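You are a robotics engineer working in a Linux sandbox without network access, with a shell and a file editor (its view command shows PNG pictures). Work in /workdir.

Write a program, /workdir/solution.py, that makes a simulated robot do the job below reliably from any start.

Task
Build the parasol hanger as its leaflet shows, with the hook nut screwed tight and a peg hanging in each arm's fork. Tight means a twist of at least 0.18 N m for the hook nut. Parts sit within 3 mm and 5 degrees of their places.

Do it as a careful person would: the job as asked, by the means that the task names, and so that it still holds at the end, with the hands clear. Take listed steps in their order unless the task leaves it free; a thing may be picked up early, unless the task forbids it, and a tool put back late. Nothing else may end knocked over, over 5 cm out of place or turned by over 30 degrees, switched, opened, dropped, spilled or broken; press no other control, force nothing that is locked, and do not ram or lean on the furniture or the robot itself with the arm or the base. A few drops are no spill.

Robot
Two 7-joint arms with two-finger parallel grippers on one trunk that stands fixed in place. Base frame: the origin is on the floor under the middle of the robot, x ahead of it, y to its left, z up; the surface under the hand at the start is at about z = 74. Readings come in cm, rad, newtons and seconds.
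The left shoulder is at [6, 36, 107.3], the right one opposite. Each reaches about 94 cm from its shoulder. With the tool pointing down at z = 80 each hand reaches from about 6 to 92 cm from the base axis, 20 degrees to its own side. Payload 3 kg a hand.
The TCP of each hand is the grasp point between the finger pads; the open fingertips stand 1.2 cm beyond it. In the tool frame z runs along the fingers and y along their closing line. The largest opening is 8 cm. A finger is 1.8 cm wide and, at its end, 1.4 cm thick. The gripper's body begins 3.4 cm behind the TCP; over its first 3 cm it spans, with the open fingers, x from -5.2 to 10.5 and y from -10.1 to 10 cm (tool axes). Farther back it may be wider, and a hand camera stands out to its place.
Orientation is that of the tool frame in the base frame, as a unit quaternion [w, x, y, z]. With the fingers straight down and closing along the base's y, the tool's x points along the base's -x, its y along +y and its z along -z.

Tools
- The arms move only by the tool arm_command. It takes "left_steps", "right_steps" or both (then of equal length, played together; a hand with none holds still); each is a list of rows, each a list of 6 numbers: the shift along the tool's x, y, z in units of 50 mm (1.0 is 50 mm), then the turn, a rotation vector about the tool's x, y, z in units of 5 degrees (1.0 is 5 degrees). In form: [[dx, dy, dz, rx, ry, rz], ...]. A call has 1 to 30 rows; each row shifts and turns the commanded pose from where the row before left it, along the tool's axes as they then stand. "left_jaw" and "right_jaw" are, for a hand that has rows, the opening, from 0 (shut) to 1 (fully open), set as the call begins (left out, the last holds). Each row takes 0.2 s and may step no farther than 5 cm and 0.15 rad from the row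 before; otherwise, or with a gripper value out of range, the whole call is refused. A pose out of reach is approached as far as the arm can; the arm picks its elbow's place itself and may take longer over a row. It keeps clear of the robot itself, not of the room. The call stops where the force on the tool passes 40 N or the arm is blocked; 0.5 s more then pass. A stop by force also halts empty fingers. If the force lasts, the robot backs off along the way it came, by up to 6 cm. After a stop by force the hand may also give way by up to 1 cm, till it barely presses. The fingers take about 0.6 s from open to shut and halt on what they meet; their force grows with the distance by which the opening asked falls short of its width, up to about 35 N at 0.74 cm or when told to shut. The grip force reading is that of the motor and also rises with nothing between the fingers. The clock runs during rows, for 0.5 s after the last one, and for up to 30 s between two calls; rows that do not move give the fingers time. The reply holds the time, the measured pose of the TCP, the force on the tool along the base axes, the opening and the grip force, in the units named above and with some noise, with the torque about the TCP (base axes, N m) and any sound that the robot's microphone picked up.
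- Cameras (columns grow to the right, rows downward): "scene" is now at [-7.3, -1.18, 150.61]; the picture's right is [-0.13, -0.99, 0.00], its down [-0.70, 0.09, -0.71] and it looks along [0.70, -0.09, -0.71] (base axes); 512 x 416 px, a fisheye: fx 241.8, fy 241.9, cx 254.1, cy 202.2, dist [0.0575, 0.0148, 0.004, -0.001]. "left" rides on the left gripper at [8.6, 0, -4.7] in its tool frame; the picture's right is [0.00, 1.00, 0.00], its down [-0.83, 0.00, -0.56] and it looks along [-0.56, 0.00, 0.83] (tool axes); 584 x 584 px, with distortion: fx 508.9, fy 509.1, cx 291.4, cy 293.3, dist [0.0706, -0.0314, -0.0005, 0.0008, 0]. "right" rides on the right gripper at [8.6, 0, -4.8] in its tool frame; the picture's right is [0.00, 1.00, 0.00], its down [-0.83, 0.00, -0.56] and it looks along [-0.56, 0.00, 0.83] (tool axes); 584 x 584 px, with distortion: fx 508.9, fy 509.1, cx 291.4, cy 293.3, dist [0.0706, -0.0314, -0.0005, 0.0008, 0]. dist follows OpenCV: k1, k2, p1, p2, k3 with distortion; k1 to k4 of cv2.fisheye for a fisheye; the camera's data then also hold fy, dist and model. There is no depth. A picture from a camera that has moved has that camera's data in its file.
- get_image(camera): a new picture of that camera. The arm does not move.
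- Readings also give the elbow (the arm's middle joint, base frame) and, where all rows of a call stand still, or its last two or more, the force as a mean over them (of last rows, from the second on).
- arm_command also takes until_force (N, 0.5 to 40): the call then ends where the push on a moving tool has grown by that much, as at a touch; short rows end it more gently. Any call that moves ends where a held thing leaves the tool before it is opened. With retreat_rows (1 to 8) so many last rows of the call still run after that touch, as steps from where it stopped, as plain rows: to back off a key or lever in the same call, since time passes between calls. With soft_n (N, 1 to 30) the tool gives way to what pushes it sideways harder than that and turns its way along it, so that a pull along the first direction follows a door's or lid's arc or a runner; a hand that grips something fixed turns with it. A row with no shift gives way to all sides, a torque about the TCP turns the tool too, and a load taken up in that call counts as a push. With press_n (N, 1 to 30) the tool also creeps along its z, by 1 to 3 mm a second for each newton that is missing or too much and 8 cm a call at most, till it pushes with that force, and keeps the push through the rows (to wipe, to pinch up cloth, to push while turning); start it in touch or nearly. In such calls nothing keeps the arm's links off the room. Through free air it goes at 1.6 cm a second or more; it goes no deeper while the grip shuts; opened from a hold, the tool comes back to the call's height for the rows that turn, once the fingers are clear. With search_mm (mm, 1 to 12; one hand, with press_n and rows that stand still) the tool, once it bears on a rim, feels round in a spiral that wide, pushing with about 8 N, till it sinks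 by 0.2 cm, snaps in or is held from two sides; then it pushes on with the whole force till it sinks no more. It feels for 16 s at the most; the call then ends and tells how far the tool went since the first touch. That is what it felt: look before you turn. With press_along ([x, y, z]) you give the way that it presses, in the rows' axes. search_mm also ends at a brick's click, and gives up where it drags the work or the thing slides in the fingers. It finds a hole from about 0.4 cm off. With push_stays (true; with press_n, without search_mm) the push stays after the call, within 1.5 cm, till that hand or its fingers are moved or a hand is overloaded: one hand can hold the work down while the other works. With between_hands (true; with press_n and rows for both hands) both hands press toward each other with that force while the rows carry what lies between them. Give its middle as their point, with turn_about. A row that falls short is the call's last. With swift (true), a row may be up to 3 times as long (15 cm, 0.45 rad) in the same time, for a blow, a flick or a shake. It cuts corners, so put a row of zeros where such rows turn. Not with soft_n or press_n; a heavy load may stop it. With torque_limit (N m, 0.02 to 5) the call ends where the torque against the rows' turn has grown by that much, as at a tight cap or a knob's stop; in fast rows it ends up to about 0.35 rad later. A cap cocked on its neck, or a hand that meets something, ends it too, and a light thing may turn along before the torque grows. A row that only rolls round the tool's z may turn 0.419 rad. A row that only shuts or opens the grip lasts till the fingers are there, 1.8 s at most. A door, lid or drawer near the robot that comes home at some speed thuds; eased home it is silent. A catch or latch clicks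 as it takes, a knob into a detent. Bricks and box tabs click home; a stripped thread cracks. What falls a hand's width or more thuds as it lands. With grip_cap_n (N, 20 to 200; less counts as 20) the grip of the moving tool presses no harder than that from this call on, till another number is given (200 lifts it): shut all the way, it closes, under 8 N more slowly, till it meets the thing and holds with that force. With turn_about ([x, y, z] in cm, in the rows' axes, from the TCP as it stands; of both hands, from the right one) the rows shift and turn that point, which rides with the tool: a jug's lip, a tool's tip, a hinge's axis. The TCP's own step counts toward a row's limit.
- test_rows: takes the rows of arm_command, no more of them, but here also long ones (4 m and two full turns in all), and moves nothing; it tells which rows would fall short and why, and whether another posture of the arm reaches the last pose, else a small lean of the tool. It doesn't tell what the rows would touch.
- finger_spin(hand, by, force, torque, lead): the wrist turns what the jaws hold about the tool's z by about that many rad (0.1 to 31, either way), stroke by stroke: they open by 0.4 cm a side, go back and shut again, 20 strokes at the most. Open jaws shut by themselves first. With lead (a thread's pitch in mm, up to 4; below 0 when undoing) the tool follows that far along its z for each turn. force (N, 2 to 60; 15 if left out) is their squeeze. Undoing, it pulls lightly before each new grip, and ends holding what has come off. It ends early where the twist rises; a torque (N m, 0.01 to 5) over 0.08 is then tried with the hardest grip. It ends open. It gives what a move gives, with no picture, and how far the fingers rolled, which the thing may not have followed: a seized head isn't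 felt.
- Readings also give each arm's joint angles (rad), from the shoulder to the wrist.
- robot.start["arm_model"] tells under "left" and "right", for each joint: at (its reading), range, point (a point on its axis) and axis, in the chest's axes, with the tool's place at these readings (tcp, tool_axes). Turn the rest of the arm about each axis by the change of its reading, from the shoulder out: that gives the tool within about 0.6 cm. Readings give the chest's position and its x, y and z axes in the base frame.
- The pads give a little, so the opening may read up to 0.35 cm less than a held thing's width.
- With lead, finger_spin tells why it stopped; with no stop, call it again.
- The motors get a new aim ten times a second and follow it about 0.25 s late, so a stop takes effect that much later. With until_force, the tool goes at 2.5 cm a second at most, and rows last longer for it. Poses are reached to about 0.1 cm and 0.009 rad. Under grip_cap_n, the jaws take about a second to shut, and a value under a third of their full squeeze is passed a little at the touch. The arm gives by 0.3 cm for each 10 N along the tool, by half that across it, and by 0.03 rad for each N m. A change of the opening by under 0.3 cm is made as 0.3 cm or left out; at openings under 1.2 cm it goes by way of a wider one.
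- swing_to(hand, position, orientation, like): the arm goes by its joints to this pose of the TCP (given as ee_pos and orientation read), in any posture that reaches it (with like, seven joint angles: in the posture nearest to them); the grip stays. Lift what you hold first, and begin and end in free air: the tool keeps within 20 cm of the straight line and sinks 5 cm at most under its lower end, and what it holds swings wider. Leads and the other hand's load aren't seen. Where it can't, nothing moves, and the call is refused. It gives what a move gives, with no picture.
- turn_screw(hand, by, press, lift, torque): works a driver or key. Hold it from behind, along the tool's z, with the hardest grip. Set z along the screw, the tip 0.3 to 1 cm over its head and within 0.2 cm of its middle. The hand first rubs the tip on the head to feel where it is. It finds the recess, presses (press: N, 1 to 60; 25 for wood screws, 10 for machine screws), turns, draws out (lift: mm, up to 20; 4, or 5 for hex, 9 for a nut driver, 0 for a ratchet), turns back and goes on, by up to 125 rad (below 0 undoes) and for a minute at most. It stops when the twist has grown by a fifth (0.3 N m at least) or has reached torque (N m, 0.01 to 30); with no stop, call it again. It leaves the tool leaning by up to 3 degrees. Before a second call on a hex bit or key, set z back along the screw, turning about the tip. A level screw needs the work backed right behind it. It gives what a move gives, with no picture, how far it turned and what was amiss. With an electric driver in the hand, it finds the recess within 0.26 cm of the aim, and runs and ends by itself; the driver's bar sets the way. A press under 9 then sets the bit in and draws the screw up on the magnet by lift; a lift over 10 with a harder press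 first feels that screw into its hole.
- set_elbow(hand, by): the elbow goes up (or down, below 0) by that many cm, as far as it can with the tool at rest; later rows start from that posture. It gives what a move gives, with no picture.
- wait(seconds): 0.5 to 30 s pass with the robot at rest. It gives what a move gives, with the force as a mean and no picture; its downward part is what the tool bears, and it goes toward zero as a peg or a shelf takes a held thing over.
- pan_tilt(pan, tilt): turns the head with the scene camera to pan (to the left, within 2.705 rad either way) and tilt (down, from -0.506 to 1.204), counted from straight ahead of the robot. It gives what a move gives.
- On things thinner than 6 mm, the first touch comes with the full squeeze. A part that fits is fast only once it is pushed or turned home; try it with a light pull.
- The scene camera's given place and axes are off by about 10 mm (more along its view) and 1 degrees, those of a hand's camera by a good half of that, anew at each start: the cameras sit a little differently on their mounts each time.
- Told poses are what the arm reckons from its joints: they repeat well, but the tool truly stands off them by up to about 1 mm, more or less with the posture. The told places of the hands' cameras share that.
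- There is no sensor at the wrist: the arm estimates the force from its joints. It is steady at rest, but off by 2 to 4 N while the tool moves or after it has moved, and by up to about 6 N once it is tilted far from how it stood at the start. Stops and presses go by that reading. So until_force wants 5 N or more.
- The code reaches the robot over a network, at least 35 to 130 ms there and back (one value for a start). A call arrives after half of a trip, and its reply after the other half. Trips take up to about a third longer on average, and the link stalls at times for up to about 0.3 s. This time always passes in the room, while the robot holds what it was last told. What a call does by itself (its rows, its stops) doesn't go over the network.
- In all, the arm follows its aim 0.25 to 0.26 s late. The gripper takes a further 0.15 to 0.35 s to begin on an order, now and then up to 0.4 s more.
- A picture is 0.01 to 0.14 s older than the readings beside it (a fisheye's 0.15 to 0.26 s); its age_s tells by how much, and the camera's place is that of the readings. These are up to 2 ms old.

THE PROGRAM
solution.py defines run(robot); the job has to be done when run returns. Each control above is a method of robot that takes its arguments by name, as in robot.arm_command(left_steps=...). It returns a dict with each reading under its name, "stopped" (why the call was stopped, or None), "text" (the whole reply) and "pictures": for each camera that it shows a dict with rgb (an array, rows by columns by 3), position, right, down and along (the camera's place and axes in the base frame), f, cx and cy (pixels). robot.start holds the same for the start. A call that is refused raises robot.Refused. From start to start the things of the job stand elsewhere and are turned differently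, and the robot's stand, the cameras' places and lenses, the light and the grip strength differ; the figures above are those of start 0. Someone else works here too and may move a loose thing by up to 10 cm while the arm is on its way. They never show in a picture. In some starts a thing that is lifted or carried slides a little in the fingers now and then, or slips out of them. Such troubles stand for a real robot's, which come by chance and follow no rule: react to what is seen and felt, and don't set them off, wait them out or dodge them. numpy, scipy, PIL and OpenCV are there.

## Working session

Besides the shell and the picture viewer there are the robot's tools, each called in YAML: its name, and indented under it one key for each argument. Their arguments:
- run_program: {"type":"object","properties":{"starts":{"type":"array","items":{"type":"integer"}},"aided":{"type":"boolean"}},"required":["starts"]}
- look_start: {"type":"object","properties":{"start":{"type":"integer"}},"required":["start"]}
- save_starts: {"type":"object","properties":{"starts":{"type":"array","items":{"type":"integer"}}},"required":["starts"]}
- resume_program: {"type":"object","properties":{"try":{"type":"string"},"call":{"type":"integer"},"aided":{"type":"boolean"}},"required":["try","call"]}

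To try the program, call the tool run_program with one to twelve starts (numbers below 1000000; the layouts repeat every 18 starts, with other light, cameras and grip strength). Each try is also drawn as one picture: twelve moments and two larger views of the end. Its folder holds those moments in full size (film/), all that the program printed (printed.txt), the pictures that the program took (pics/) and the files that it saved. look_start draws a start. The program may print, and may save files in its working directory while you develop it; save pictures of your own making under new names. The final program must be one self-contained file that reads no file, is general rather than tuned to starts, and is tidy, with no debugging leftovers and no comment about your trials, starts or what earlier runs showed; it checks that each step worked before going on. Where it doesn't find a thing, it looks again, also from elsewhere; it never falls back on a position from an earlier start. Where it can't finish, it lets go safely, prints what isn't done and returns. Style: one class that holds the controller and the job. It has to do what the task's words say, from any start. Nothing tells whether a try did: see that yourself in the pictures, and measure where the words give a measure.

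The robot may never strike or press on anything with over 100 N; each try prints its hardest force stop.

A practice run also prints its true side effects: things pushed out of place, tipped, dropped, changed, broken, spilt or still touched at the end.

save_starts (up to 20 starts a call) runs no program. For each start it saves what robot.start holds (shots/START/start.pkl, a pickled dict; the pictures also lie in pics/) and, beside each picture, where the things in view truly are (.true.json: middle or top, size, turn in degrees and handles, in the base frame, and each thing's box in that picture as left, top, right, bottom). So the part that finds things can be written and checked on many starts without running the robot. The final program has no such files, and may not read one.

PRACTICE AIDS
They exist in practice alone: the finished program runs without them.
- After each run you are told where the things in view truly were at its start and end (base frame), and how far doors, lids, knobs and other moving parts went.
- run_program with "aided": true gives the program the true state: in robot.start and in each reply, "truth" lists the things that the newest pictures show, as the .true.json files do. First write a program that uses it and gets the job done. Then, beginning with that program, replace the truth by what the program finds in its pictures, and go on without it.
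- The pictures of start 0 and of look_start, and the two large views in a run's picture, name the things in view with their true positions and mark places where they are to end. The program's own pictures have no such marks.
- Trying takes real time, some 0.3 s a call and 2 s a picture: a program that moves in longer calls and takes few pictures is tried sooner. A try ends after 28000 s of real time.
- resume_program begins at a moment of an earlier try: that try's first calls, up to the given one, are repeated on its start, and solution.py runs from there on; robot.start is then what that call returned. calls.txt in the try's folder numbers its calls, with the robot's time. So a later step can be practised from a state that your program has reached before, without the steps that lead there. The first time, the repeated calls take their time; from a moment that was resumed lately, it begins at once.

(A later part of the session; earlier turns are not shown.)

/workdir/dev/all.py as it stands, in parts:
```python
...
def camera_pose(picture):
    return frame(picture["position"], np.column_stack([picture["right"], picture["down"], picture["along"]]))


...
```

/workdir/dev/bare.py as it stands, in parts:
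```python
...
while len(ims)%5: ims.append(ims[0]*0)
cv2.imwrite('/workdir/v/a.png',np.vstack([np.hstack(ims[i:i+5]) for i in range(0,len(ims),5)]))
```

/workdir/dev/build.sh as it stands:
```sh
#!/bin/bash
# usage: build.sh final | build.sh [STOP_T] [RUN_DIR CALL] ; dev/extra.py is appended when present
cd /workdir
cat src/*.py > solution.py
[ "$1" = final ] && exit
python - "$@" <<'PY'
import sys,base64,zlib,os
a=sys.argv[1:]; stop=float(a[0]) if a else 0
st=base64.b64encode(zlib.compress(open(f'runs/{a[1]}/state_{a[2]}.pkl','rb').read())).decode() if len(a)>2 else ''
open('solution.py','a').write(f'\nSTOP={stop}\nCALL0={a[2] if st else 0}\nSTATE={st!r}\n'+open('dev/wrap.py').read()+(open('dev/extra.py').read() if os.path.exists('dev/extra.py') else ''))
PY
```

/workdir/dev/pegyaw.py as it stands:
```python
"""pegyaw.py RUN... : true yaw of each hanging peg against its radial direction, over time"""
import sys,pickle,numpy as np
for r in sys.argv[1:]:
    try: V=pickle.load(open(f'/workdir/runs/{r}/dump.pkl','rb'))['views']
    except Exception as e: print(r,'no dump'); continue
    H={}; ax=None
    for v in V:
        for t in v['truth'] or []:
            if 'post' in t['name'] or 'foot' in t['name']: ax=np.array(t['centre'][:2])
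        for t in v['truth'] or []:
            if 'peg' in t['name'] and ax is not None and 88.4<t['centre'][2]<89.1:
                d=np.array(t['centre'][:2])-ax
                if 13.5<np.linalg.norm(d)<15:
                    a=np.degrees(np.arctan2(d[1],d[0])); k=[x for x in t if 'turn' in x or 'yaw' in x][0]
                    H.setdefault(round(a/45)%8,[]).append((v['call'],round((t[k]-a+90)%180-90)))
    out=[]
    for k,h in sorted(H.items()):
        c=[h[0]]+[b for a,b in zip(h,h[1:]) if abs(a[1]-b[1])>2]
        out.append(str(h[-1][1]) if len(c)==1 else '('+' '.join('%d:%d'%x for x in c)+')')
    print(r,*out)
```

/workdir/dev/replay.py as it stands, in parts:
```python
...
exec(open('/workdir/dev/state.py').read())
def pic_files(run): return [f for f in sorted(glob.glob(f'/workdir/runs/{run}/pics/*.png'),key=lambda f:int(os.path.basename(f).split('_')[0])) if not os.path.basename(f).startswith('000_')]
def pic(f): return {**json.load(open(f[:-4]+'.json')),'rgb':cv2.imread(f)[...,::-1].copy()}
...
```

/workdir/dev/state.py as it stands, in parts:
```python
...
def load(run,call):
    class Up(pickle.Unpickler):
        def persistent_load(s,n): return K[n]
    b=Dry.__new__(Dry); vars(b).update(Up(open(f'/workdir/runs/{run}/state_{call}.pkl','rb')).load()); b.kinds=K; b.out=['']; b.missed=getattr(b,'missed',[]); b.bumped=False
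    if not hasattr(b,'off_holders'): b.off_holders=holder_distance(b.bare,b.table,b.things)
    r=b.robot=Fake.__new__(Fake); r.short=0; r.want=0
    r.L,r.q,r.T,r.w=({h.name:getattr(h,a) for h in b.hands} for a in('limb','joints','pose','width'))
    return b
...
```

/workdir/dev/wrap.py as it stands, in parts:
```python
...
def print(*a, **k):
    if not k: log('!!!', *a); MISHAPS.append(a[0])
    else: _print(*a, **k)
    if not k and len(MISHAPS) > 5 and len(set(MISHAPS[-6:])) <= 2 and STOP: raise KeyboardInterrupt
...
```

```bash
cd /workdir; grep -E "^>|misplacement|END|!!!" runs/035_start82/log.txt | cut -c1-170; python dev/pegyaw.py 035_start82; tail -24 runs/035_start82/log.txt | grep peg
```

```text
> inspect
> settle peg[71.34 -4.09 85.30|-0.7 -1.7 -24.6]
> grasp right peg[71.34 -4.09 85.30|-0.7 -1.7 -24.6] grip[0.00 0.00 7.94|180.0 -20.0 -0.0] [0.00 0.00 7.00|0.0 0.0 0.0]
> push_home right
 = misplacement peg[71.42 -4.31 85.80|0.6 -1.1 -45.3] -> 0.01 0.60 0.2 0.0s
> release right [0.00 0.00 5.00|0.0 0.0 0.0]
> confirm peg[71.41 -4.32 85.32|0.6 -1.1 -45.3] 
 = misplacement peg[71.49 -4.35 85.07|-0.3 -1.7 -45.2] -> 0.11 -0.13 1.1 0.0s
> inspect
END real 126 cpu 46
035_start82 0 -2 0 -1 0 (878:21 907:0)
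   peg[46.82 6.44 85.15|0.3 0.1 177.8] True False True
   peg[51.21 16.40 85.08|0.3 0.3 133.1] True False True
   peg[50.55 -3.70 84.99|-0.9 -0.4 43.6] True False True
   peg[61.11 -8.31 85.16|0.4 0.1 -91.2] True False True
   peg[71.49 -4.35 85.07|-0.3 -1.7 -45.2] True False True
   peg[75.38 5.61 85.28|-0.3 1.3 178.7] True False True
   peg[71.21 16.24 84.97|-0.1 -0.3 44.3] True False True
   peg[61.24 20.44 85.21|0.1 -0.3 88.7] True False True
```

```bash
cd /workdir && dev/build.sh final && cp -r src dev/src_036 && python -c "import solution" && awk 'length>120' solution.py | wc -l && md5sum solution.py
```

```text
0
7b847412b37121e98153413feffce351  solution.py
```

run_program:
  starts: [216,217,218,219,220,221,222,223]

```text
start 216: the program ran to its end; ended at 1644 s after 859 calls; force stops 0; side effects: none; picture: runs/036_start216/film.png
truly, at the start (base frame, cm): parasol post middle [81.0, 14.8, 83.1], turned 162.0 degrees; parasol hub middle [91.7, 27.9, 75.2], turned 66.0 degrees; locking disc middle [71.0, 12.8, 74.4], turned -88.0 degrees; parasol arm middle [45.0, -9.4, 75.1], turned 142.0 degrees; hanging peg middle [77.4, -18.0, 78.6], turned -119.0 degrees; parasol arm middle [56.5, 20.6, 75.9], turned 89.0 degrees; hanging peg middle [75.3, -21.7, 78.6], turned -119.0 degrees; parasol arm middle [70.1, 14.5, 76.2], turned -73.0 degrees; hanging peg middle [73.3, -25.4, 78.6], turned -119.0 degrees; parasol arm middle [45.7, 6.3, 75.1], turned -73.0 degrees; hanging peg middle [71.3, -29.1, 78.6], turned -119.0 degrees; parasol arm middle [33.6, -19.1, 75.1], turned -98.0 degrees; hanging peg middle [81.2, -20.2, 78.6], turned -119.0 degrees; parasol arm middle [69.3, -51.9, 75.1], turned -62.0 degrees; hanging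 peg middle [79.2, -23.8, 78.6], turned -119.0 degrees; parasol arm middle [41.7, -27.9, 75.1], turned 56.0 degrees
truly, at the end (base frame, cm): parasol post middle [66.0, -4.0, 84.3], turned 0.0 degrees; parasol hub middle [66.0, -4.0, 90.2], turned -2.0 degrees; locking disc middle [66.0, -4.1, 91.8], turned -114.0 degrees; parasol arm middle [59.8, -9.9, 90.5], turned -137.0 degrees; hanging peg middle [56.3, 6.4, 88.9], turned 133.0 degrees; parasol arm middle [57.4, -3.7, 90.5], turned 178.0 degrees; hanging peg middle [75.8, -14.2, 88.9], turned 133.0 degrees; parasol arm middle [74.6, -4.3, 90.5], turned -2.0 degrees; hanging peg middle [65.3, -18.3, 88.9], turned 87.0 degrees; parasol arm middle [65.6, -12.6, 90.5], turned -93.0 degrees; hanging peg middle [51.7, -3.5, 88.9], turned 178.0 degrees; parasol arm middle [72.2, 1.9, 90.5], turned 44.0 degrees; hanging peg middle [76.3, 5.9, 88.9], turned -137.0 degrees; parasol arm middle [71.9, -10.2, 90.5], turned -46.0 degrees; hanging peg middle [66.3, 10.3, 88.9], turned -92.0 degrees; parasol arm middle [60.2, 2.3, 90.5], turned 133.0 degrees
Mishap: the arm needs another grip than was planned

start 217: the program ran to its end; ended at 1914 s after 1041 calls; force stops 0; side effects: none; picture: runs/036_start217/film.png
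truly, at the start (base frame, cm): parasol post middle [73.3, 24.9, 83.1], turned 79.0 degrees; parasol hub middle [81.8, 16.9, 75.2], turned -166.0 degrees; locking disc middle [79.6, 7.3, 74.4], turned -29.0 degrees; parasol arm middle [64.3, 34.9, 75.3], turned -5.0 degrees; hanging peg middle [70.0, -13.4, 78.6], turned -75.0 degrees; parasol arm middle [38.9, 28.3, 75.4], turned 166.0 degrees; hanging peg middle [71.0, -17.5, 78.6], turned -75.0 degrees; parasol arm middle [63.8, 48.2, 75.1], turned 56.0 degrees; hanging peg middle [72.1, -21.6, 78.6], turned -75.0 degrees; parasol arm middle [45.5, 13.6, 75.1], turned 23.0 degrees; hanging peg middle [73.1, -25.6, 78.6], turned -75.0 degrees; parasol arm middle [54.7, -16.8, 75.9], turned -102.0 degrees; hanging peg middle [74.2, -12.3, 78.6], turned -75.0 degrees; parasol arm middle [44.0, 5.9, 75.1], turned -175.0 degrees; hanging peg middle [75.3, -16.4, 78.6], turned -75.0 degrees; parasol arm middle [61.8, -8.3, 75.9], turned 94.0 degrees
truly, at the end (base frame, cm): parasol post middle [66.0, 11.0, 84.3], turned 180.0 degrees; parasol hub middle [66.0, 11.0, 90.2], turned -1.0 degrees; locking disc middle [66.0, 11.1, 91.8], turned -83.0 degrees; parasol arm middle [60.2, 17.4, 90.5], turned 133.0 degrees; hanging peg middle [56.5, 21.5, 88.9], turned 134.0 degrees; parasol arm middle [57.4, 11.3, 90.5], turned 178.0 degrees; hanging peg middle [51.8, 11.4, 88.9], turned -2.0 degrees; parasol arm middle [74.6, 10.7, 90.5], turned -3.0 degrees; hanging peg middle [66.5, 25.2, 88.9], turned -92.0 degrees; parasol arm middle [65.7, 2.5, 90.5], turned -92.0 degrees; hanging peg middle [75.4, 0.4, 88.9], turned -48.0 degrees; parasol arm middle [71.7, 4.7, 90.5], turned -49.0 degrees; hanging peg middle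 [65.4, -3.2, 88.9], turned -92.0 degrees; parasol arm middle [59.8, 5.2, 90.5], turned -137.0 degrees; hanging peg middle [55.6, 1.2, 88.9], turned 43.0 degrees; parasol arm middle [66.3, 19.6, 90.5], turned 88.0 degrees
Mishap: the arm does not go in
Mishap: the peg is held so that it cannot be put in
Mishap: the peg needs another grip than was planned
Not done: 7 of 8 of the part 'peg' known to be home

start 218: the program ran to its end; ended at 1886 s after 985 calls; force stops 0; side effects: none; picture: runs/036_start218/film.png
truly, at the start (base frame, cm): parasol post middle [74.3, 32.9, 83.9], turned 103.0 degrees; parasol hub middle [84.2, 28.6, 75.2], turned -103.0 degrees; locking disc middle [73.4, 16.9, 74.4], turned -179.0 degrees; parasol arm middle [39.0, 22.2, 75.1], turned 13.0 degrees; hanging peg middle [73.5, -15.7, 78.6], turned -97.0 degrees; parasol arm middle [38.8, 7.1, 75.1], turned 150.0 degrees; hanging peg middle [73.1, -19.9, 78.6], turned -97.0 degrees; parasol arm middle [75.8, 8.5, 74.7], turned -113.0 degrees; hanging peg middle [72.6, -24.1, 78.6], turned -97.0 degrees; parasol arm middle [62.1, 31.2, 75.1], turned -79.0 degrees; hanging peg middle [72.1, -28.2, 78.6], turned -97.0 degrees; parasol arm middle [38.7, -1.3, 75.1], turned -7.0 degrees; hanging peg middle [77.9, -16.2, 78.6], turned -97.0 degrees; parasol arm middle [40.3, -25.5, 74.7], turned -114.0 degrees; hanging peg middle [77.4, -20.4, 78.6], turned -97.0 degrees; parasol arm middle [54.1, -24.0, 75.9], turned -84.0 degrees
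truly, at the end (base frame, cm): parasol post middle [61.0, 1.0, 84.3], turned 90.0 degrees; parasol hub middle [61.0, 1.0, 90.2], turned 89.0 degrees; locking disc middle [61.0, 1.0, 91.8], turned -8.0 degrees; parasol arm middle [69.5, 0.7, 90.5], turned -2.0 degrees; hanging peg middle [70.7, -9.3, 88.8], turned -47.0 degrees; parasol arm middle [55.0, 7.1, 90.5], turned 134.0 degrees; hanging peg middle [60.5, -13.1, 88.9], turned -92.0 degrees; parasol arm middle [66.9, -5.2, 90.5], turned -46.0 degrees; hanging peg middle [51.0, 11.1, 88.9], turned 134.0 degrees; parasol arm middle [54.8, -5.0, 90.5], turned -136.0 degrees; hanging peg middle [46.8, 1.2, 88.9], turned 178.0 degrees; parasol arm middle [61.1, 9.5, 90.5], turned 89.0 degrees; hanging peg middle [75.2, 0.5, 88.9], turned 179.0 degrees; parasol arm middle [52.4, 1.1, 90.5], turned 179.0 degrees; hanging peg middle [61.2, 15.1, 88.9], turned -92.0 degrees; parasol arm middle [60.7, -7.6, 90.5], turned -92.0 degrees
Mishap: the arm needs another grip than was planned
Mishap: the arm needs another grip than was planned

start 219: the program ran to its end; ended at 2930 s after 1507 calls; force stops 0; side effects: none; picture: runs/036_start219/film.png
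truly, at the start (base frame, cm): parasol post middle [73.6, 37.1, 83.1], turned -153.0 degrees; parasol hub middle [50.3, 14.2, 75.2], turned -150.0 degrees; locking disc middle [85.1, -0.5, 74.4], turned -133.0 degrees; parasol arm middle [88.0, 3.9, 75.1], turned -74.0 degrees; hanging peg middle [77.0, -21.4, 78.6], turned -89.0 degrees; parasol arm middle [90.3, 25.8, 75.1], turned 105.0 degrees; hanging peg middle [77.0, -25.6, 78.6], turned -89.0 degrees; parasol arm middle [66.6, 8.5, 75.1], turned 172.0 degrees; hanging peg middle [77.1, -29.8, 78.6], turned -89.0 degrees; parasol arm middle [79.7, 17.6, 75.1], turned -150.0 degrees; hanging peg middle [77.1, -34.0, 78.6], turned -89.0 degrees; parasol arm middle [70.4, -37.3, 75.9], turned -105.0 degrees; hanging peg middle [81.4, -21.4, 78.6], turned -89.0 degrees; parasol arm middle [62.9, -32.1, 75.9], turned -89.0 degrees; hanging peg middle [81.4, -25.6, 78.6], turned -89.0 degrees; parasol arm middle [48.0, 0.7, 75.1], turned 20.0 degrees
truly, at the end (base frame, cm): parasol post middle [71.4, -4.2, 84.3], turned 172.0 degrees; parasol hub middle [71.5, -4.1, 90.2], turned 172.0 degrees; locking disc middle [71.5, -4.1, 91.8], turned 169.0 degrees; parasol arm middle [70.2, -12.6, 90.5], turned -99.0 degrees; hanging peg middle [85.5, -6.2, 88.9], turned -8.0 degrees; parasol arm middle [80.0, -5.4, 90.5], turned -9.0 degrees; hanging peg middle [69.2, -18.2, 88.9], turned -99.0 degrees; parasol arm middle [76.6, -11.0, 90.5], turned -54.0 degrees; hanging peg middle [57.5, -1.8, 88.9], turned 171.0 degrees; parasol arm middle [63.0, -2.8, 90.5], turned 171.0 degrees; hanging peg middle [79.9, -15.6, 88.9], turned -53.0 degrees; parasol arm middle [66.5, 2.8, 90.5], turned 126.0 degrees; hanging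 peg middle [63.1, 7.6, 88.9], turned 126.0 degrees; parasol arm middle [72.8, 4.3, 90.5], turned 81.0 degrees; hanging peg middle [73.7, 10.0, 88.9], turned -99.0 degrees; parasol arm middle [78.4, 1.0, 90.5], turned 37.0 degrees
Mishap: the arm needs another grip than was planned
Mishap: the arm slipped out of the right hand
Mishap: the arm slipped out of the right hand
Mishap: the arm was missed by the fingers
Mishap: the arm slipped out of the right hand
Mishap: the nut needs another grip than was planned

start 220: the program ran to its end; ended at 1629 s after 920 calls; force stops 0; side effects: none; picture: runs/036_start220/film.png
truly, at the start (base frame, cm): parasol post middle [77.9, 33.7, 83.1], turned 132.0 degrees; parasol hub middle [70.5, 24.7, 75.2], turned -114.0 degrees; locking disc middle [76.8, 1.0, 74.4], turned -95.0 degrees; parasol arm middle [55.7, 18.8, 75.1], turned 21.0 degrees; hanging peg middle [79.0, -32.5, 78.6], turned -82.0 degrees; parasol arm middle [79.8, 7.4, 75.4], turned 70.0 degrees; hanging peg middle [79.6, -36.6, 78.6], turned -82.0 degrees; parasol arm middle [82.0, -3.0, 75.1], turned -8.0 degrees; hanging peg middle [80.1, -40.8, 78.6], turned -82.0 degrees; parasol arm middle [43.1, -2.8, 75.1], turned 54.0 degrees; hanging peg middle [80.7, -44.9, 78.6], turned -82.0 degrees; parasol arm middle [90.8, -54.9, 75.1], turned 22.0 degrees; hanging peg middle [83.3, -31.9, 78.6], turned -82.0 degrees; parasol arm middle [70.0, -25.7, 75.1], turned 10.0 degrees; hanging peg middle [83.9, -36.0, 78.6], turned -82.0 degrees; parasol arm middle [47.4, -17.7, 75.1], turned -131.0 degrees
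truly, at the end (base frame, cm): parasol post middle [71.0, -14.0, 84.3], turned 0.0 degrees; parasol hub middle [71.0, -14.0, 90.2], turned -1.0 degrees; locking disc middle [71.1, -14.0, 91.8], turned 114.0 degrees; parasol arm middle [62.4, -13.8, 90.5], turned 179.0 degrees; hanging peg middle [80.4, -24.5, 88.9], turned 133.0 degrees; parasol arm middle [76.8, -20.3, 90.5], turned -48.0 degrees; hanging peg middle [60.6, -23.7, 88.9], turned -136.0 degrees; parasol arm middle [77.1, -7.9, 90.5], turned 45.0 degrees; hanging peg middle [61.0, -3.8, 88.8], turned -46.0 degrees; parasol arm middle [79.6, -14.2, 90.5], turned -1.0 degrees; hanging peg middle [85.2, -14.4, 88.9], turned -179.0 degrees; parasol arm middle [64.8, -19.9, 90.5], turned -137.0 degrees; hanging peg middle [70.6, -28.4, 88.9], turned -92.0 degrees; parasol arm middle [71.1, -5.4, 90.5], turned 89.0 degrees; hanging peg middle [71.1, 0.3, 88.9], turned 89.0 degrees; parasol arm middle [65.0, -7.9, 90.5], turned 134.0 degrees

start 221: the program ran to its end; ended at 1921 s after 1017 calls; force stops 0; side effects: none; picture: runs/036_start221/film.png
truly, at the start (base frame, cm): parasol post middle [86.9, 26.3, 83.1], turned -11.0 degrees; parasol hub middle [49.0, 33.0, 75.2], turned 171.0 degrees; locking disc middle [69.6, 16.0, 74.4], turned -137.0 degrees; parasol arm middle [28.9, 11.2, 75.1], turned -134.0 degrees; hanging peg middle [71.5, -24.7, 78.6], turned -94.0 degrees; parasol arm middle [49.5, -2.6, 75.1], turned 84.0 degrees; hanging peg middle [71.2, -28.9, 78.6], turned -94.0 degrees; parasol arm middle [70.6, 9.3, 75.1], turned 2.0 degrees; hanging peg middle [70.9, -33.1, 78.6], turned -94.0 degrees; parasol arm middle [43.7, -7.5, 75.1], turned 81.0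 degrees; hanging peg middle [70.7, -37.3, 78.6], turned -94.0 degrees; parasol arm middle [38.9, -37.3, 75.1], turned -137.0 degrees; hanging peg middle [75.8, -25.0, 78.6], turned -94.0 degrees; parasol arm middle [39.5, -20.8, 75.1], turned 24.0 degrees; hanging peg middle [75.6, -29.2, 78.6], turned -94.0 degrees; parasol arm middle [71.8, -5.5, 75.1], turned 90.0 degrees
truly, at the end (base frame, cm): parasol post middle [61.0, -4.0, 84.3], turned 178.0 degrees; parasol hub middle [61.0, -4.0, 90.2], turned 179.0 degrees; locking disc middle [61.1, -4.0, 91.8], turned 177.0 degrees; parasol arm middle [61.3, 4.6, 90.5], turned 88.0 degrees; hanging peg middle [70.8, -14.5, 88.9], turned -47.0 degrees; parasol arm middle [60.8, -12.6, 90.5], turned -92.0 degrees; hanging peg middle [50.6, -13.7, 88.9], turned -137.0 degrees; parasol arm middle [54.8, -9.9, 90.5], turned -137.0 degrees; hanging peg middle [51.4, 6.4, 88.9], turned 133.0 degrees; parasol arm middle [69.6, -4.3, 90.5], turned -2.0 degrees; hanging peg middle [71.7, 5.8, 88.9], turned 44.0 degrees; parasol arm middle [55.2, 2.3, 90.5], turned 133.0 degrees; hanging peg middle [60.6, -18.3, 88.9], turned -92.0 degrees; parasol arm middle [52.5, -3.7, 90.5], turned 178.0 degrees; hanging peg middle [75.2, -4.5, 88.9], turned -2.0 degrees; parasol arm middle [67.3, 1.9, 90.5], turned 43.0 degrees
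Mishap: the arm is not where it was

start 222: the program ran to its end; ended at 1617 s after 879 calls; force stops 0; side effects: none; picture: runs/036_start222/film.png
truly, at the start (base frame, cm): parasol post middle [85.5, 23.8, 83.1], turned 62.0 degrees; parasol hub middle [71.0, 17.4, 75.2], turned -40.0 degrees; locking disc middle [56.0, 36.8, 74.4], turned -10.0 degrees; parasol arm middle [42.3, 16.0, 75.1], turned -17.0 degrees; hanging peg middle [65.3, -15.9, 78.6], turned -92.0 degrees; parasol arm middle [52.9, 31.2, 75.1], turned 3.0 degrees; hanging peg middle [65.2, -20.1, 78.6], turned -92.0 degrees; parasol arm middle [55.4, 20.2, 75.9], turned 87.0 degrees; hanging peg middle [65.1, -24.3, 78.6], turned -92.0 degrees; parasol arm middle [36.1, -1.7, 75.1], turned 41.0 degrees; hanging peg middle [65.0, -28.5, 78.6], turned -92.0 degrees; parasol arm middle [56.0, -33.6, 75.9], turned 104.0 degrees; hanging peg middle [69.7, -16.1, 78.6], turned -92.0 degrees; parasol arm middle [74.7, -48.7, 75.1], turned -64.0 degrees; hanging peg middle [69.6, -20.3, 78.6], turned -92.0 degrees; parasol arm middle [45.9, -11.1, 75.1], turned 98.0 degrees
truly, at the end (base frame, cm): parasol post middle [61.0, -4.0, 84.3], turned 179.0 degrees; parasol hub middle [61.0, -4.0, 90.2], turned -92.0 degrees; locking disc middle [61.0, -4.0, 91.8], turned -157.0 degrees; parasol arm middle [66.9, -10.3, 90.5], turned -47.0 degrees; hanging peg middle [46.7, -3.6, 88.9], turned -2.0 degrees; parasol arm middle [60.6, -12.6, 90.5], turned -93.0 degrees; hanging peg middle [51.3, 6.3, 88.9], turned -47.0 degrees; parasol arm middle [61.4, 4.5, 90.5], turned 87.0 degrees; hanging peg middle [71.7, 5.6, 88.9], turned -137.0 degrees; parasol arm middle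 [54.8, -10.0, 90.5], turned -137.0 degrees; hanging peg middle [75.1, -4.6, 88.9], turned 178.0 degrees; parasol arm middle [67.4, 1.8, 90.5], turned 42.0 degrees; hanging peg middle [61.8, 10.0, 88.9], turned 87.0 degrees; parasol arm middle [52.4, -3.7, 90.5], turned 178.0 degrees; hanging peg middle [60.3, -18.4, 88.9], turned 88.0 degrees; parasol arm middle [55.1, 2.2, 90.5], turned 133.0 degrees

start 223: the program ran to its end; ended at 2188 s after 1132 calls; force stops 0; side effects: none; picture: runs/036_start223/film.png
truly, at the start (base frame, cm): parasol post middle [76.4, 18.7, 83.1], turned -77.0 degrees; parasol hub middle [55.3, 42.2, 75.2], turned 6.0 degrees; locking disc middle [84.2, 22.6, 74.4], turned -66.0 degrees; parasol arm middle [52.5, 5.2, 75.1], turned -100.0 degrees; hanging peg middle [72.7, -16.9, 78.6], turned -90.0 degrees; parasol arm middle [48.6, 26.3, 75.9], turned 68.0 degrees; hanging peg middle [72.7, -21.1, 78.6], turned -90.0 degrees; parasol arm middle [68.5, 13.0, 75.1], turned 176.0 degrees; hanging peg middle [72.8, -25.3, 78.6], turned -90.0 degrees; parasol arm middle [55.3, 23.6, 75.9], turned 68.0 degrees; hanging peg middle [72.8, -29.5, 78.6], turned -90.0 degrees; parasol arm middle [44.0, -26.3, 75.1], turned 59.0 degrees; hanging peg middle [77.1, -16.8, 78.6], turned -90.0 degrees; parasol arm middle [77.6, -37.1, 75.1], turned -172.0 degrees; hanging peg middle [77.1, -21.0, 78.6], turned -90.0 degrees; parasol arm middle [42.2, 5.8, 75.1], turned -77.0 degrees
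truly, at the end (base frame, cm): parasol post middle [66.0, 1.0, 84.3], turned -90.0 degrees; parasol hub middle [66.0, 1.0, 90.2], turned 88.0 degrees; locking disc middle [66.0, 1.0, 91.8], turned -37.0 degrees; parasol arm middle [72.3, 6.9, 90.5], turned 43.0 degrees; hanging peg middle [76.6, 10.8, 88.9], turned -137.0 degrees; parasol arm middle [66.4, 9.6, 90.5], turned 88.0 degrees; hanging peg middle [80.2, 0.6, 88.8], turned 179.0 degrees; parasol arm middle [74.6, 0.7, 90.5], turned -2.0 degrees; hanging peg middle [55.8, -8.7, 88.9], turned -136.0 degrees; parasol arm middle [59.8, -4.9, 90.5], turned -137.0 degrees; hanging peg middle [56.4, 11.6, 88.9], turned 133.0 degrees; parasol arm middle [72.0, -5.2, 90.5], turned -46.0 degrees; hanging peg middle [75.9, -9.1, 88.9], turned -46.0 degrees; parasol arm middle [60.2, 7.3, 90.5], turned 133.0 degrees; hanging peg middle [65.4, -13.3, 88.9], turned -92.0 degrees; parasol arm middle [57.5, 1.3, 90.5], turned 178.0 degrees
Mishap: the nut slipped out of the right hand
Mishap: the nut needs another grip than was planned
Mishap: the arm needs another grip than was planned
Mishap: the arm needs another grip than was planned
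Mishap: the arm needs another grip than was planned
Mishap: the hub slipped out of the left hand
Mishap: the hub is not where it was
Mishap: the peg needs another grip than was planned
Not done: 7 of 8 of the part 'peg' known to be home
```

```bash
cd /workdir && cat > dev/sheet.py <<'EOF'
"""sheet.py RUN FROM TO [size] [cols] : contact sheet of a plain run's pictures"""
import glob,os,cv2,numpy as np,json,sys
run,a,b=sys.argv[1],int(sys.argv[2]),int(sys.argv[3]); size=int(sys.argv[4]) if len(sys.argv)>4 else 250; cols=int(sys.argv[5]) if len(sys.argv)>5 else 8
num=lambda f:int(os.path.basename(f).split('_')[0])
fs=sorted(glob.glob(f'/workdir/runs/{run}/pics/*.png'),key=num)
def sv(f):
    j=json.load(open(f[:-4]+'.json')); return j['position'][2]>124 and j['along'][2]<-0.99
print(' '.join(os.path.basename(f)[:-4].replace('_left','L').replace('_right','R')+('*' if sv(f) else '') for f in fs if num(f)>=a-150))
ims=[]
for f in [f for f in fs if a<=num(f)<=b][:cols*7]:
    im=cv2.resize(cv2.imread(f),(size,size),interpolation=cv2.INTER_AREA); cv2.putText(im,os.path.basename(f)[:-4],(4,18),0,0.6,(0,255,255),2); ims.append(im)
while len(ims)%cols: ims.append(np.zeros_like(ims[0]))
cv2.imwrite(sys.argv[6] if len(sys.argv)>6 else '/workdir/v/a.png',np.vstack([np.hstack(ims[i:i+cols]) for i in range(0,len(ims),cols)]))
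EOF
python dev/sheet.py 036_start217 790 1200 235 8 v/a.png; python dev/sheet.py 036_start223 900 1300 235 8 v/b.png
```

```text
646L 650L 696L 704R 714R 720R 725R 731R 738R 750R 757R 763R 773R 778R 784R 790R 805R 810R 816R 822R 831R 836R 842R 848R 853R 862R 867R 872R 880R 885R 893R 899R 908L 919L 925L 930L 936L 946R 958R 963R 969R 975R 985R 990R 997R 1007L 1016L 1025L 1035R 1046R 1053R 1061L 1072L 1077L 1083L 1088L* 1091L* 1097R* 1101R*
758R 762R 767R 777L 792L 796L 801L 806L 821L 825L 871L 879R 893R 899R 905R 911R 924R 929R 937R 942R 949R 955R 966R 971R 977R 983R 998R 1004R 1010R 1015R 1029R 1034R 1040R 1047R 1055R 1060R 1066R 1072R 1078R 1088R 1093R 1099R 1104R 1114R 1119R 1125R 1135L* 1139L* 1145R* 1148R* 1154R 1164L 1173L 1178L* 1182L* 1188R* 1192R*
```

View /workdir/v/a.png

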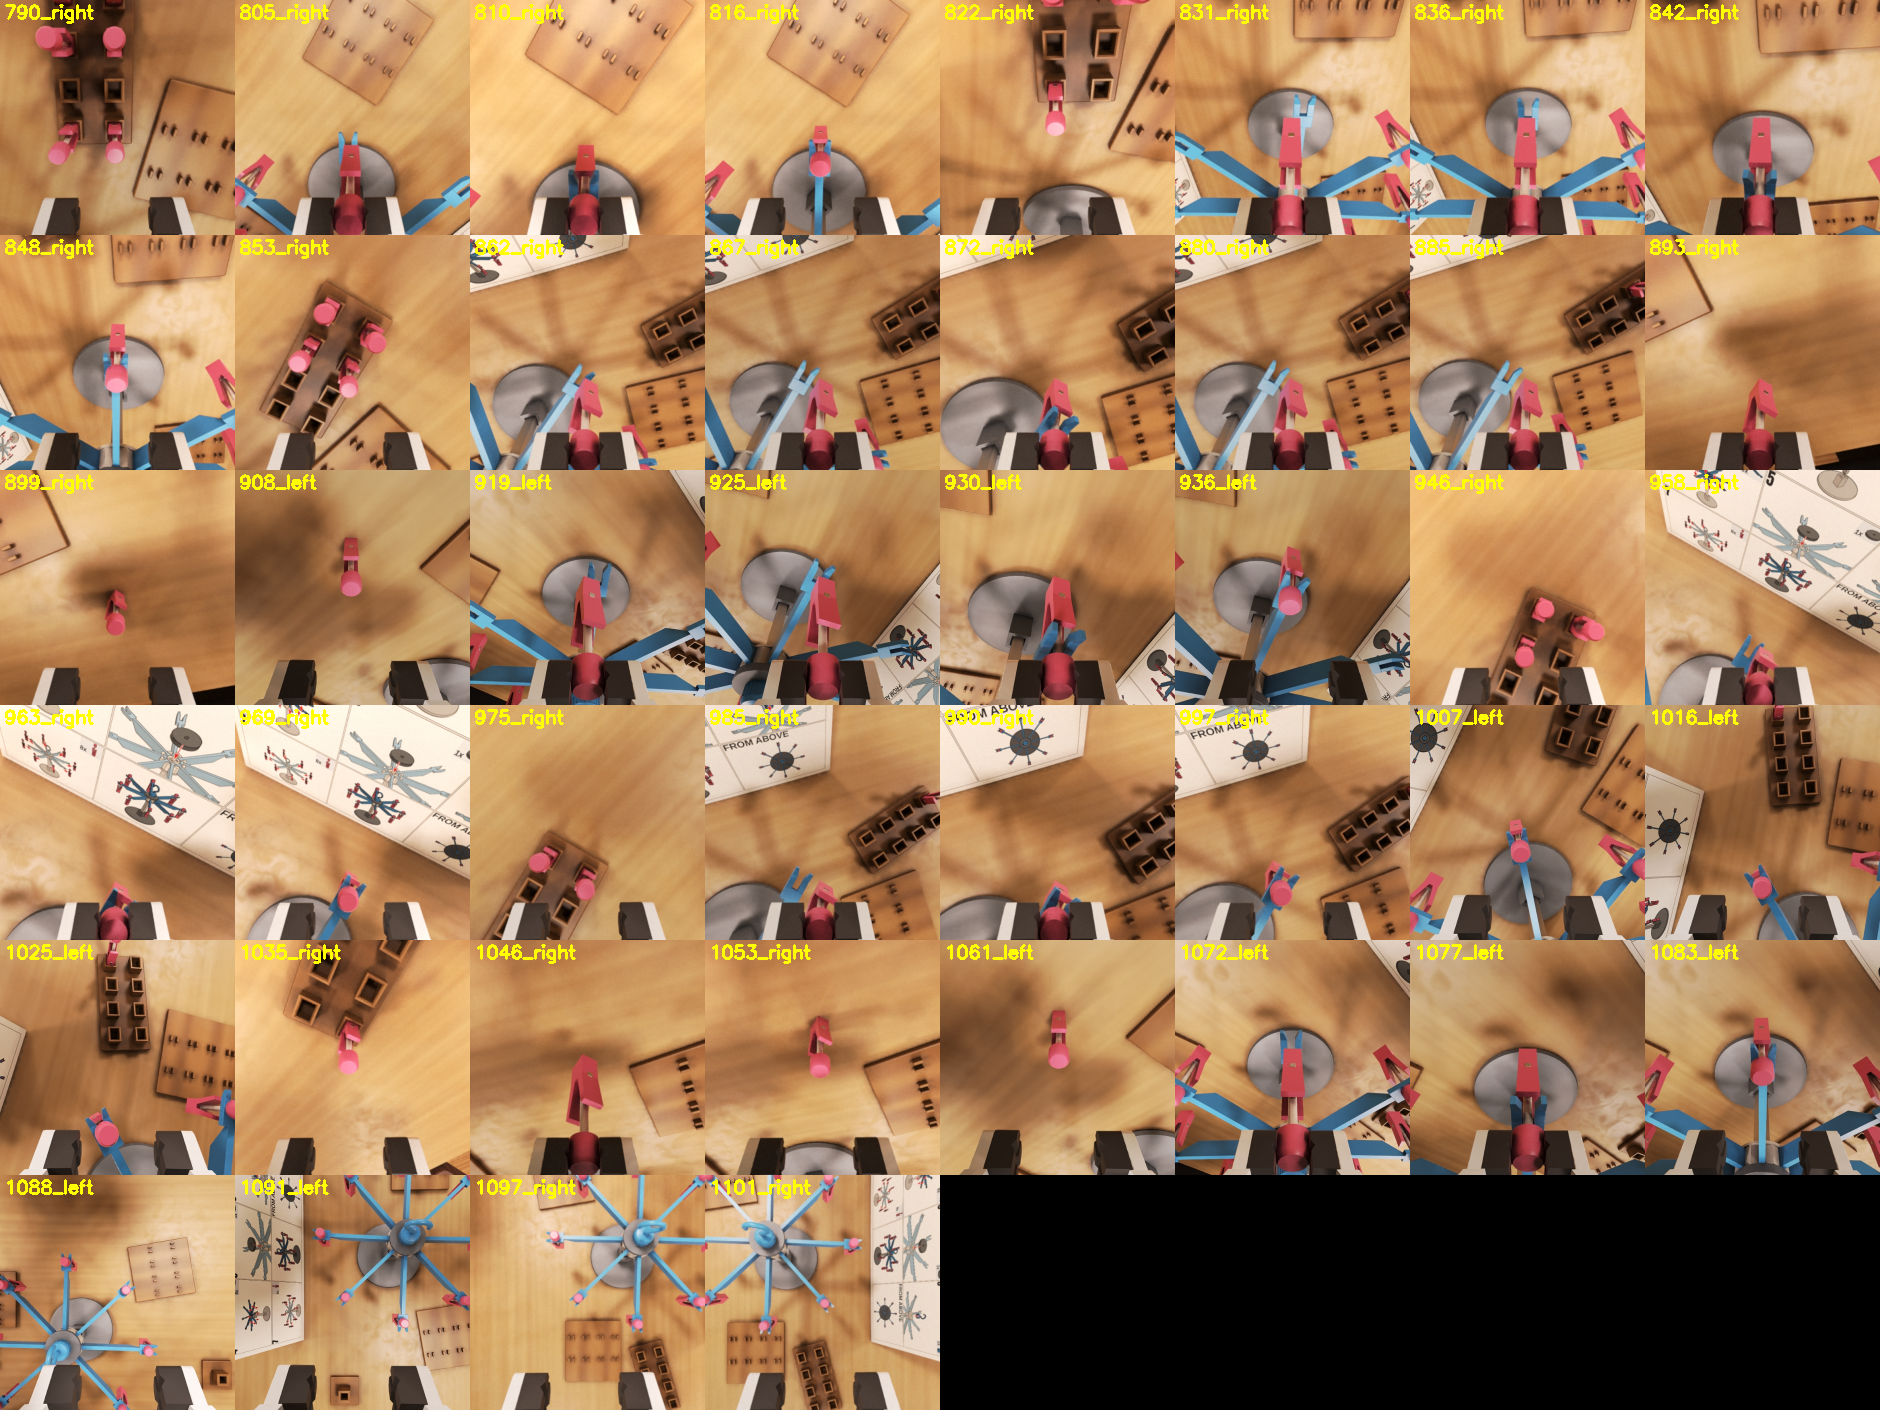

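View /workdir/v/b.png

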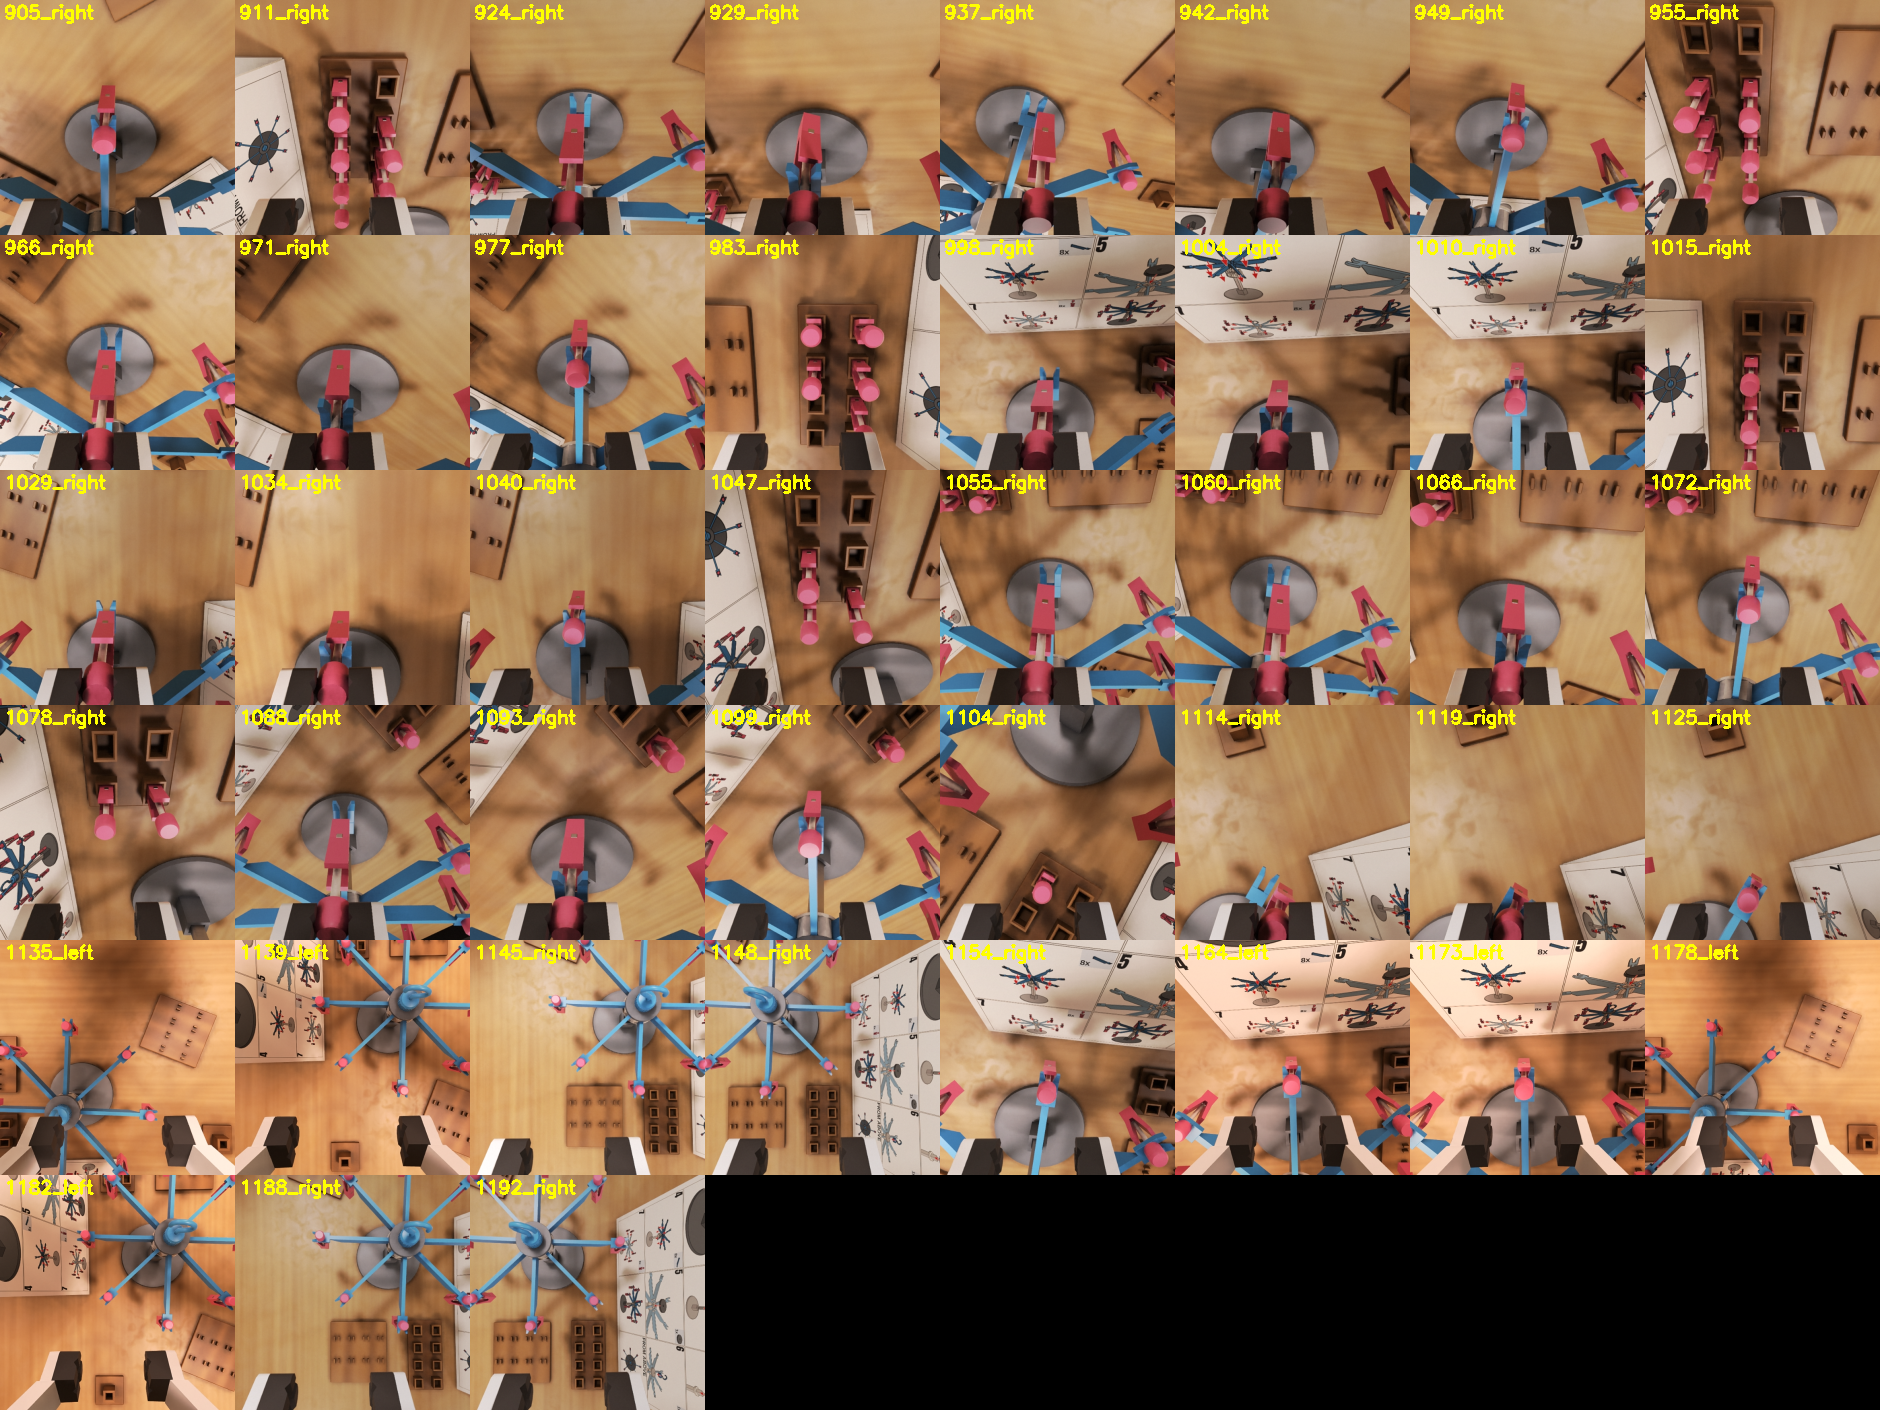

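save_starts:
  starts: [217,219,223]

```text
shots/217: start.pkl, pics/000_scene.true.json, pics/000_right.true.json, pics/000_left.true.json
shots/219: start.pkl, pics/000_scene.true.json, pics/000_right.true.json, pics/000_left.true.json
shots/223: start.pkl, pics/000_scene.true.json, pics/000_right.true.json, pics/000_left.true.json
```

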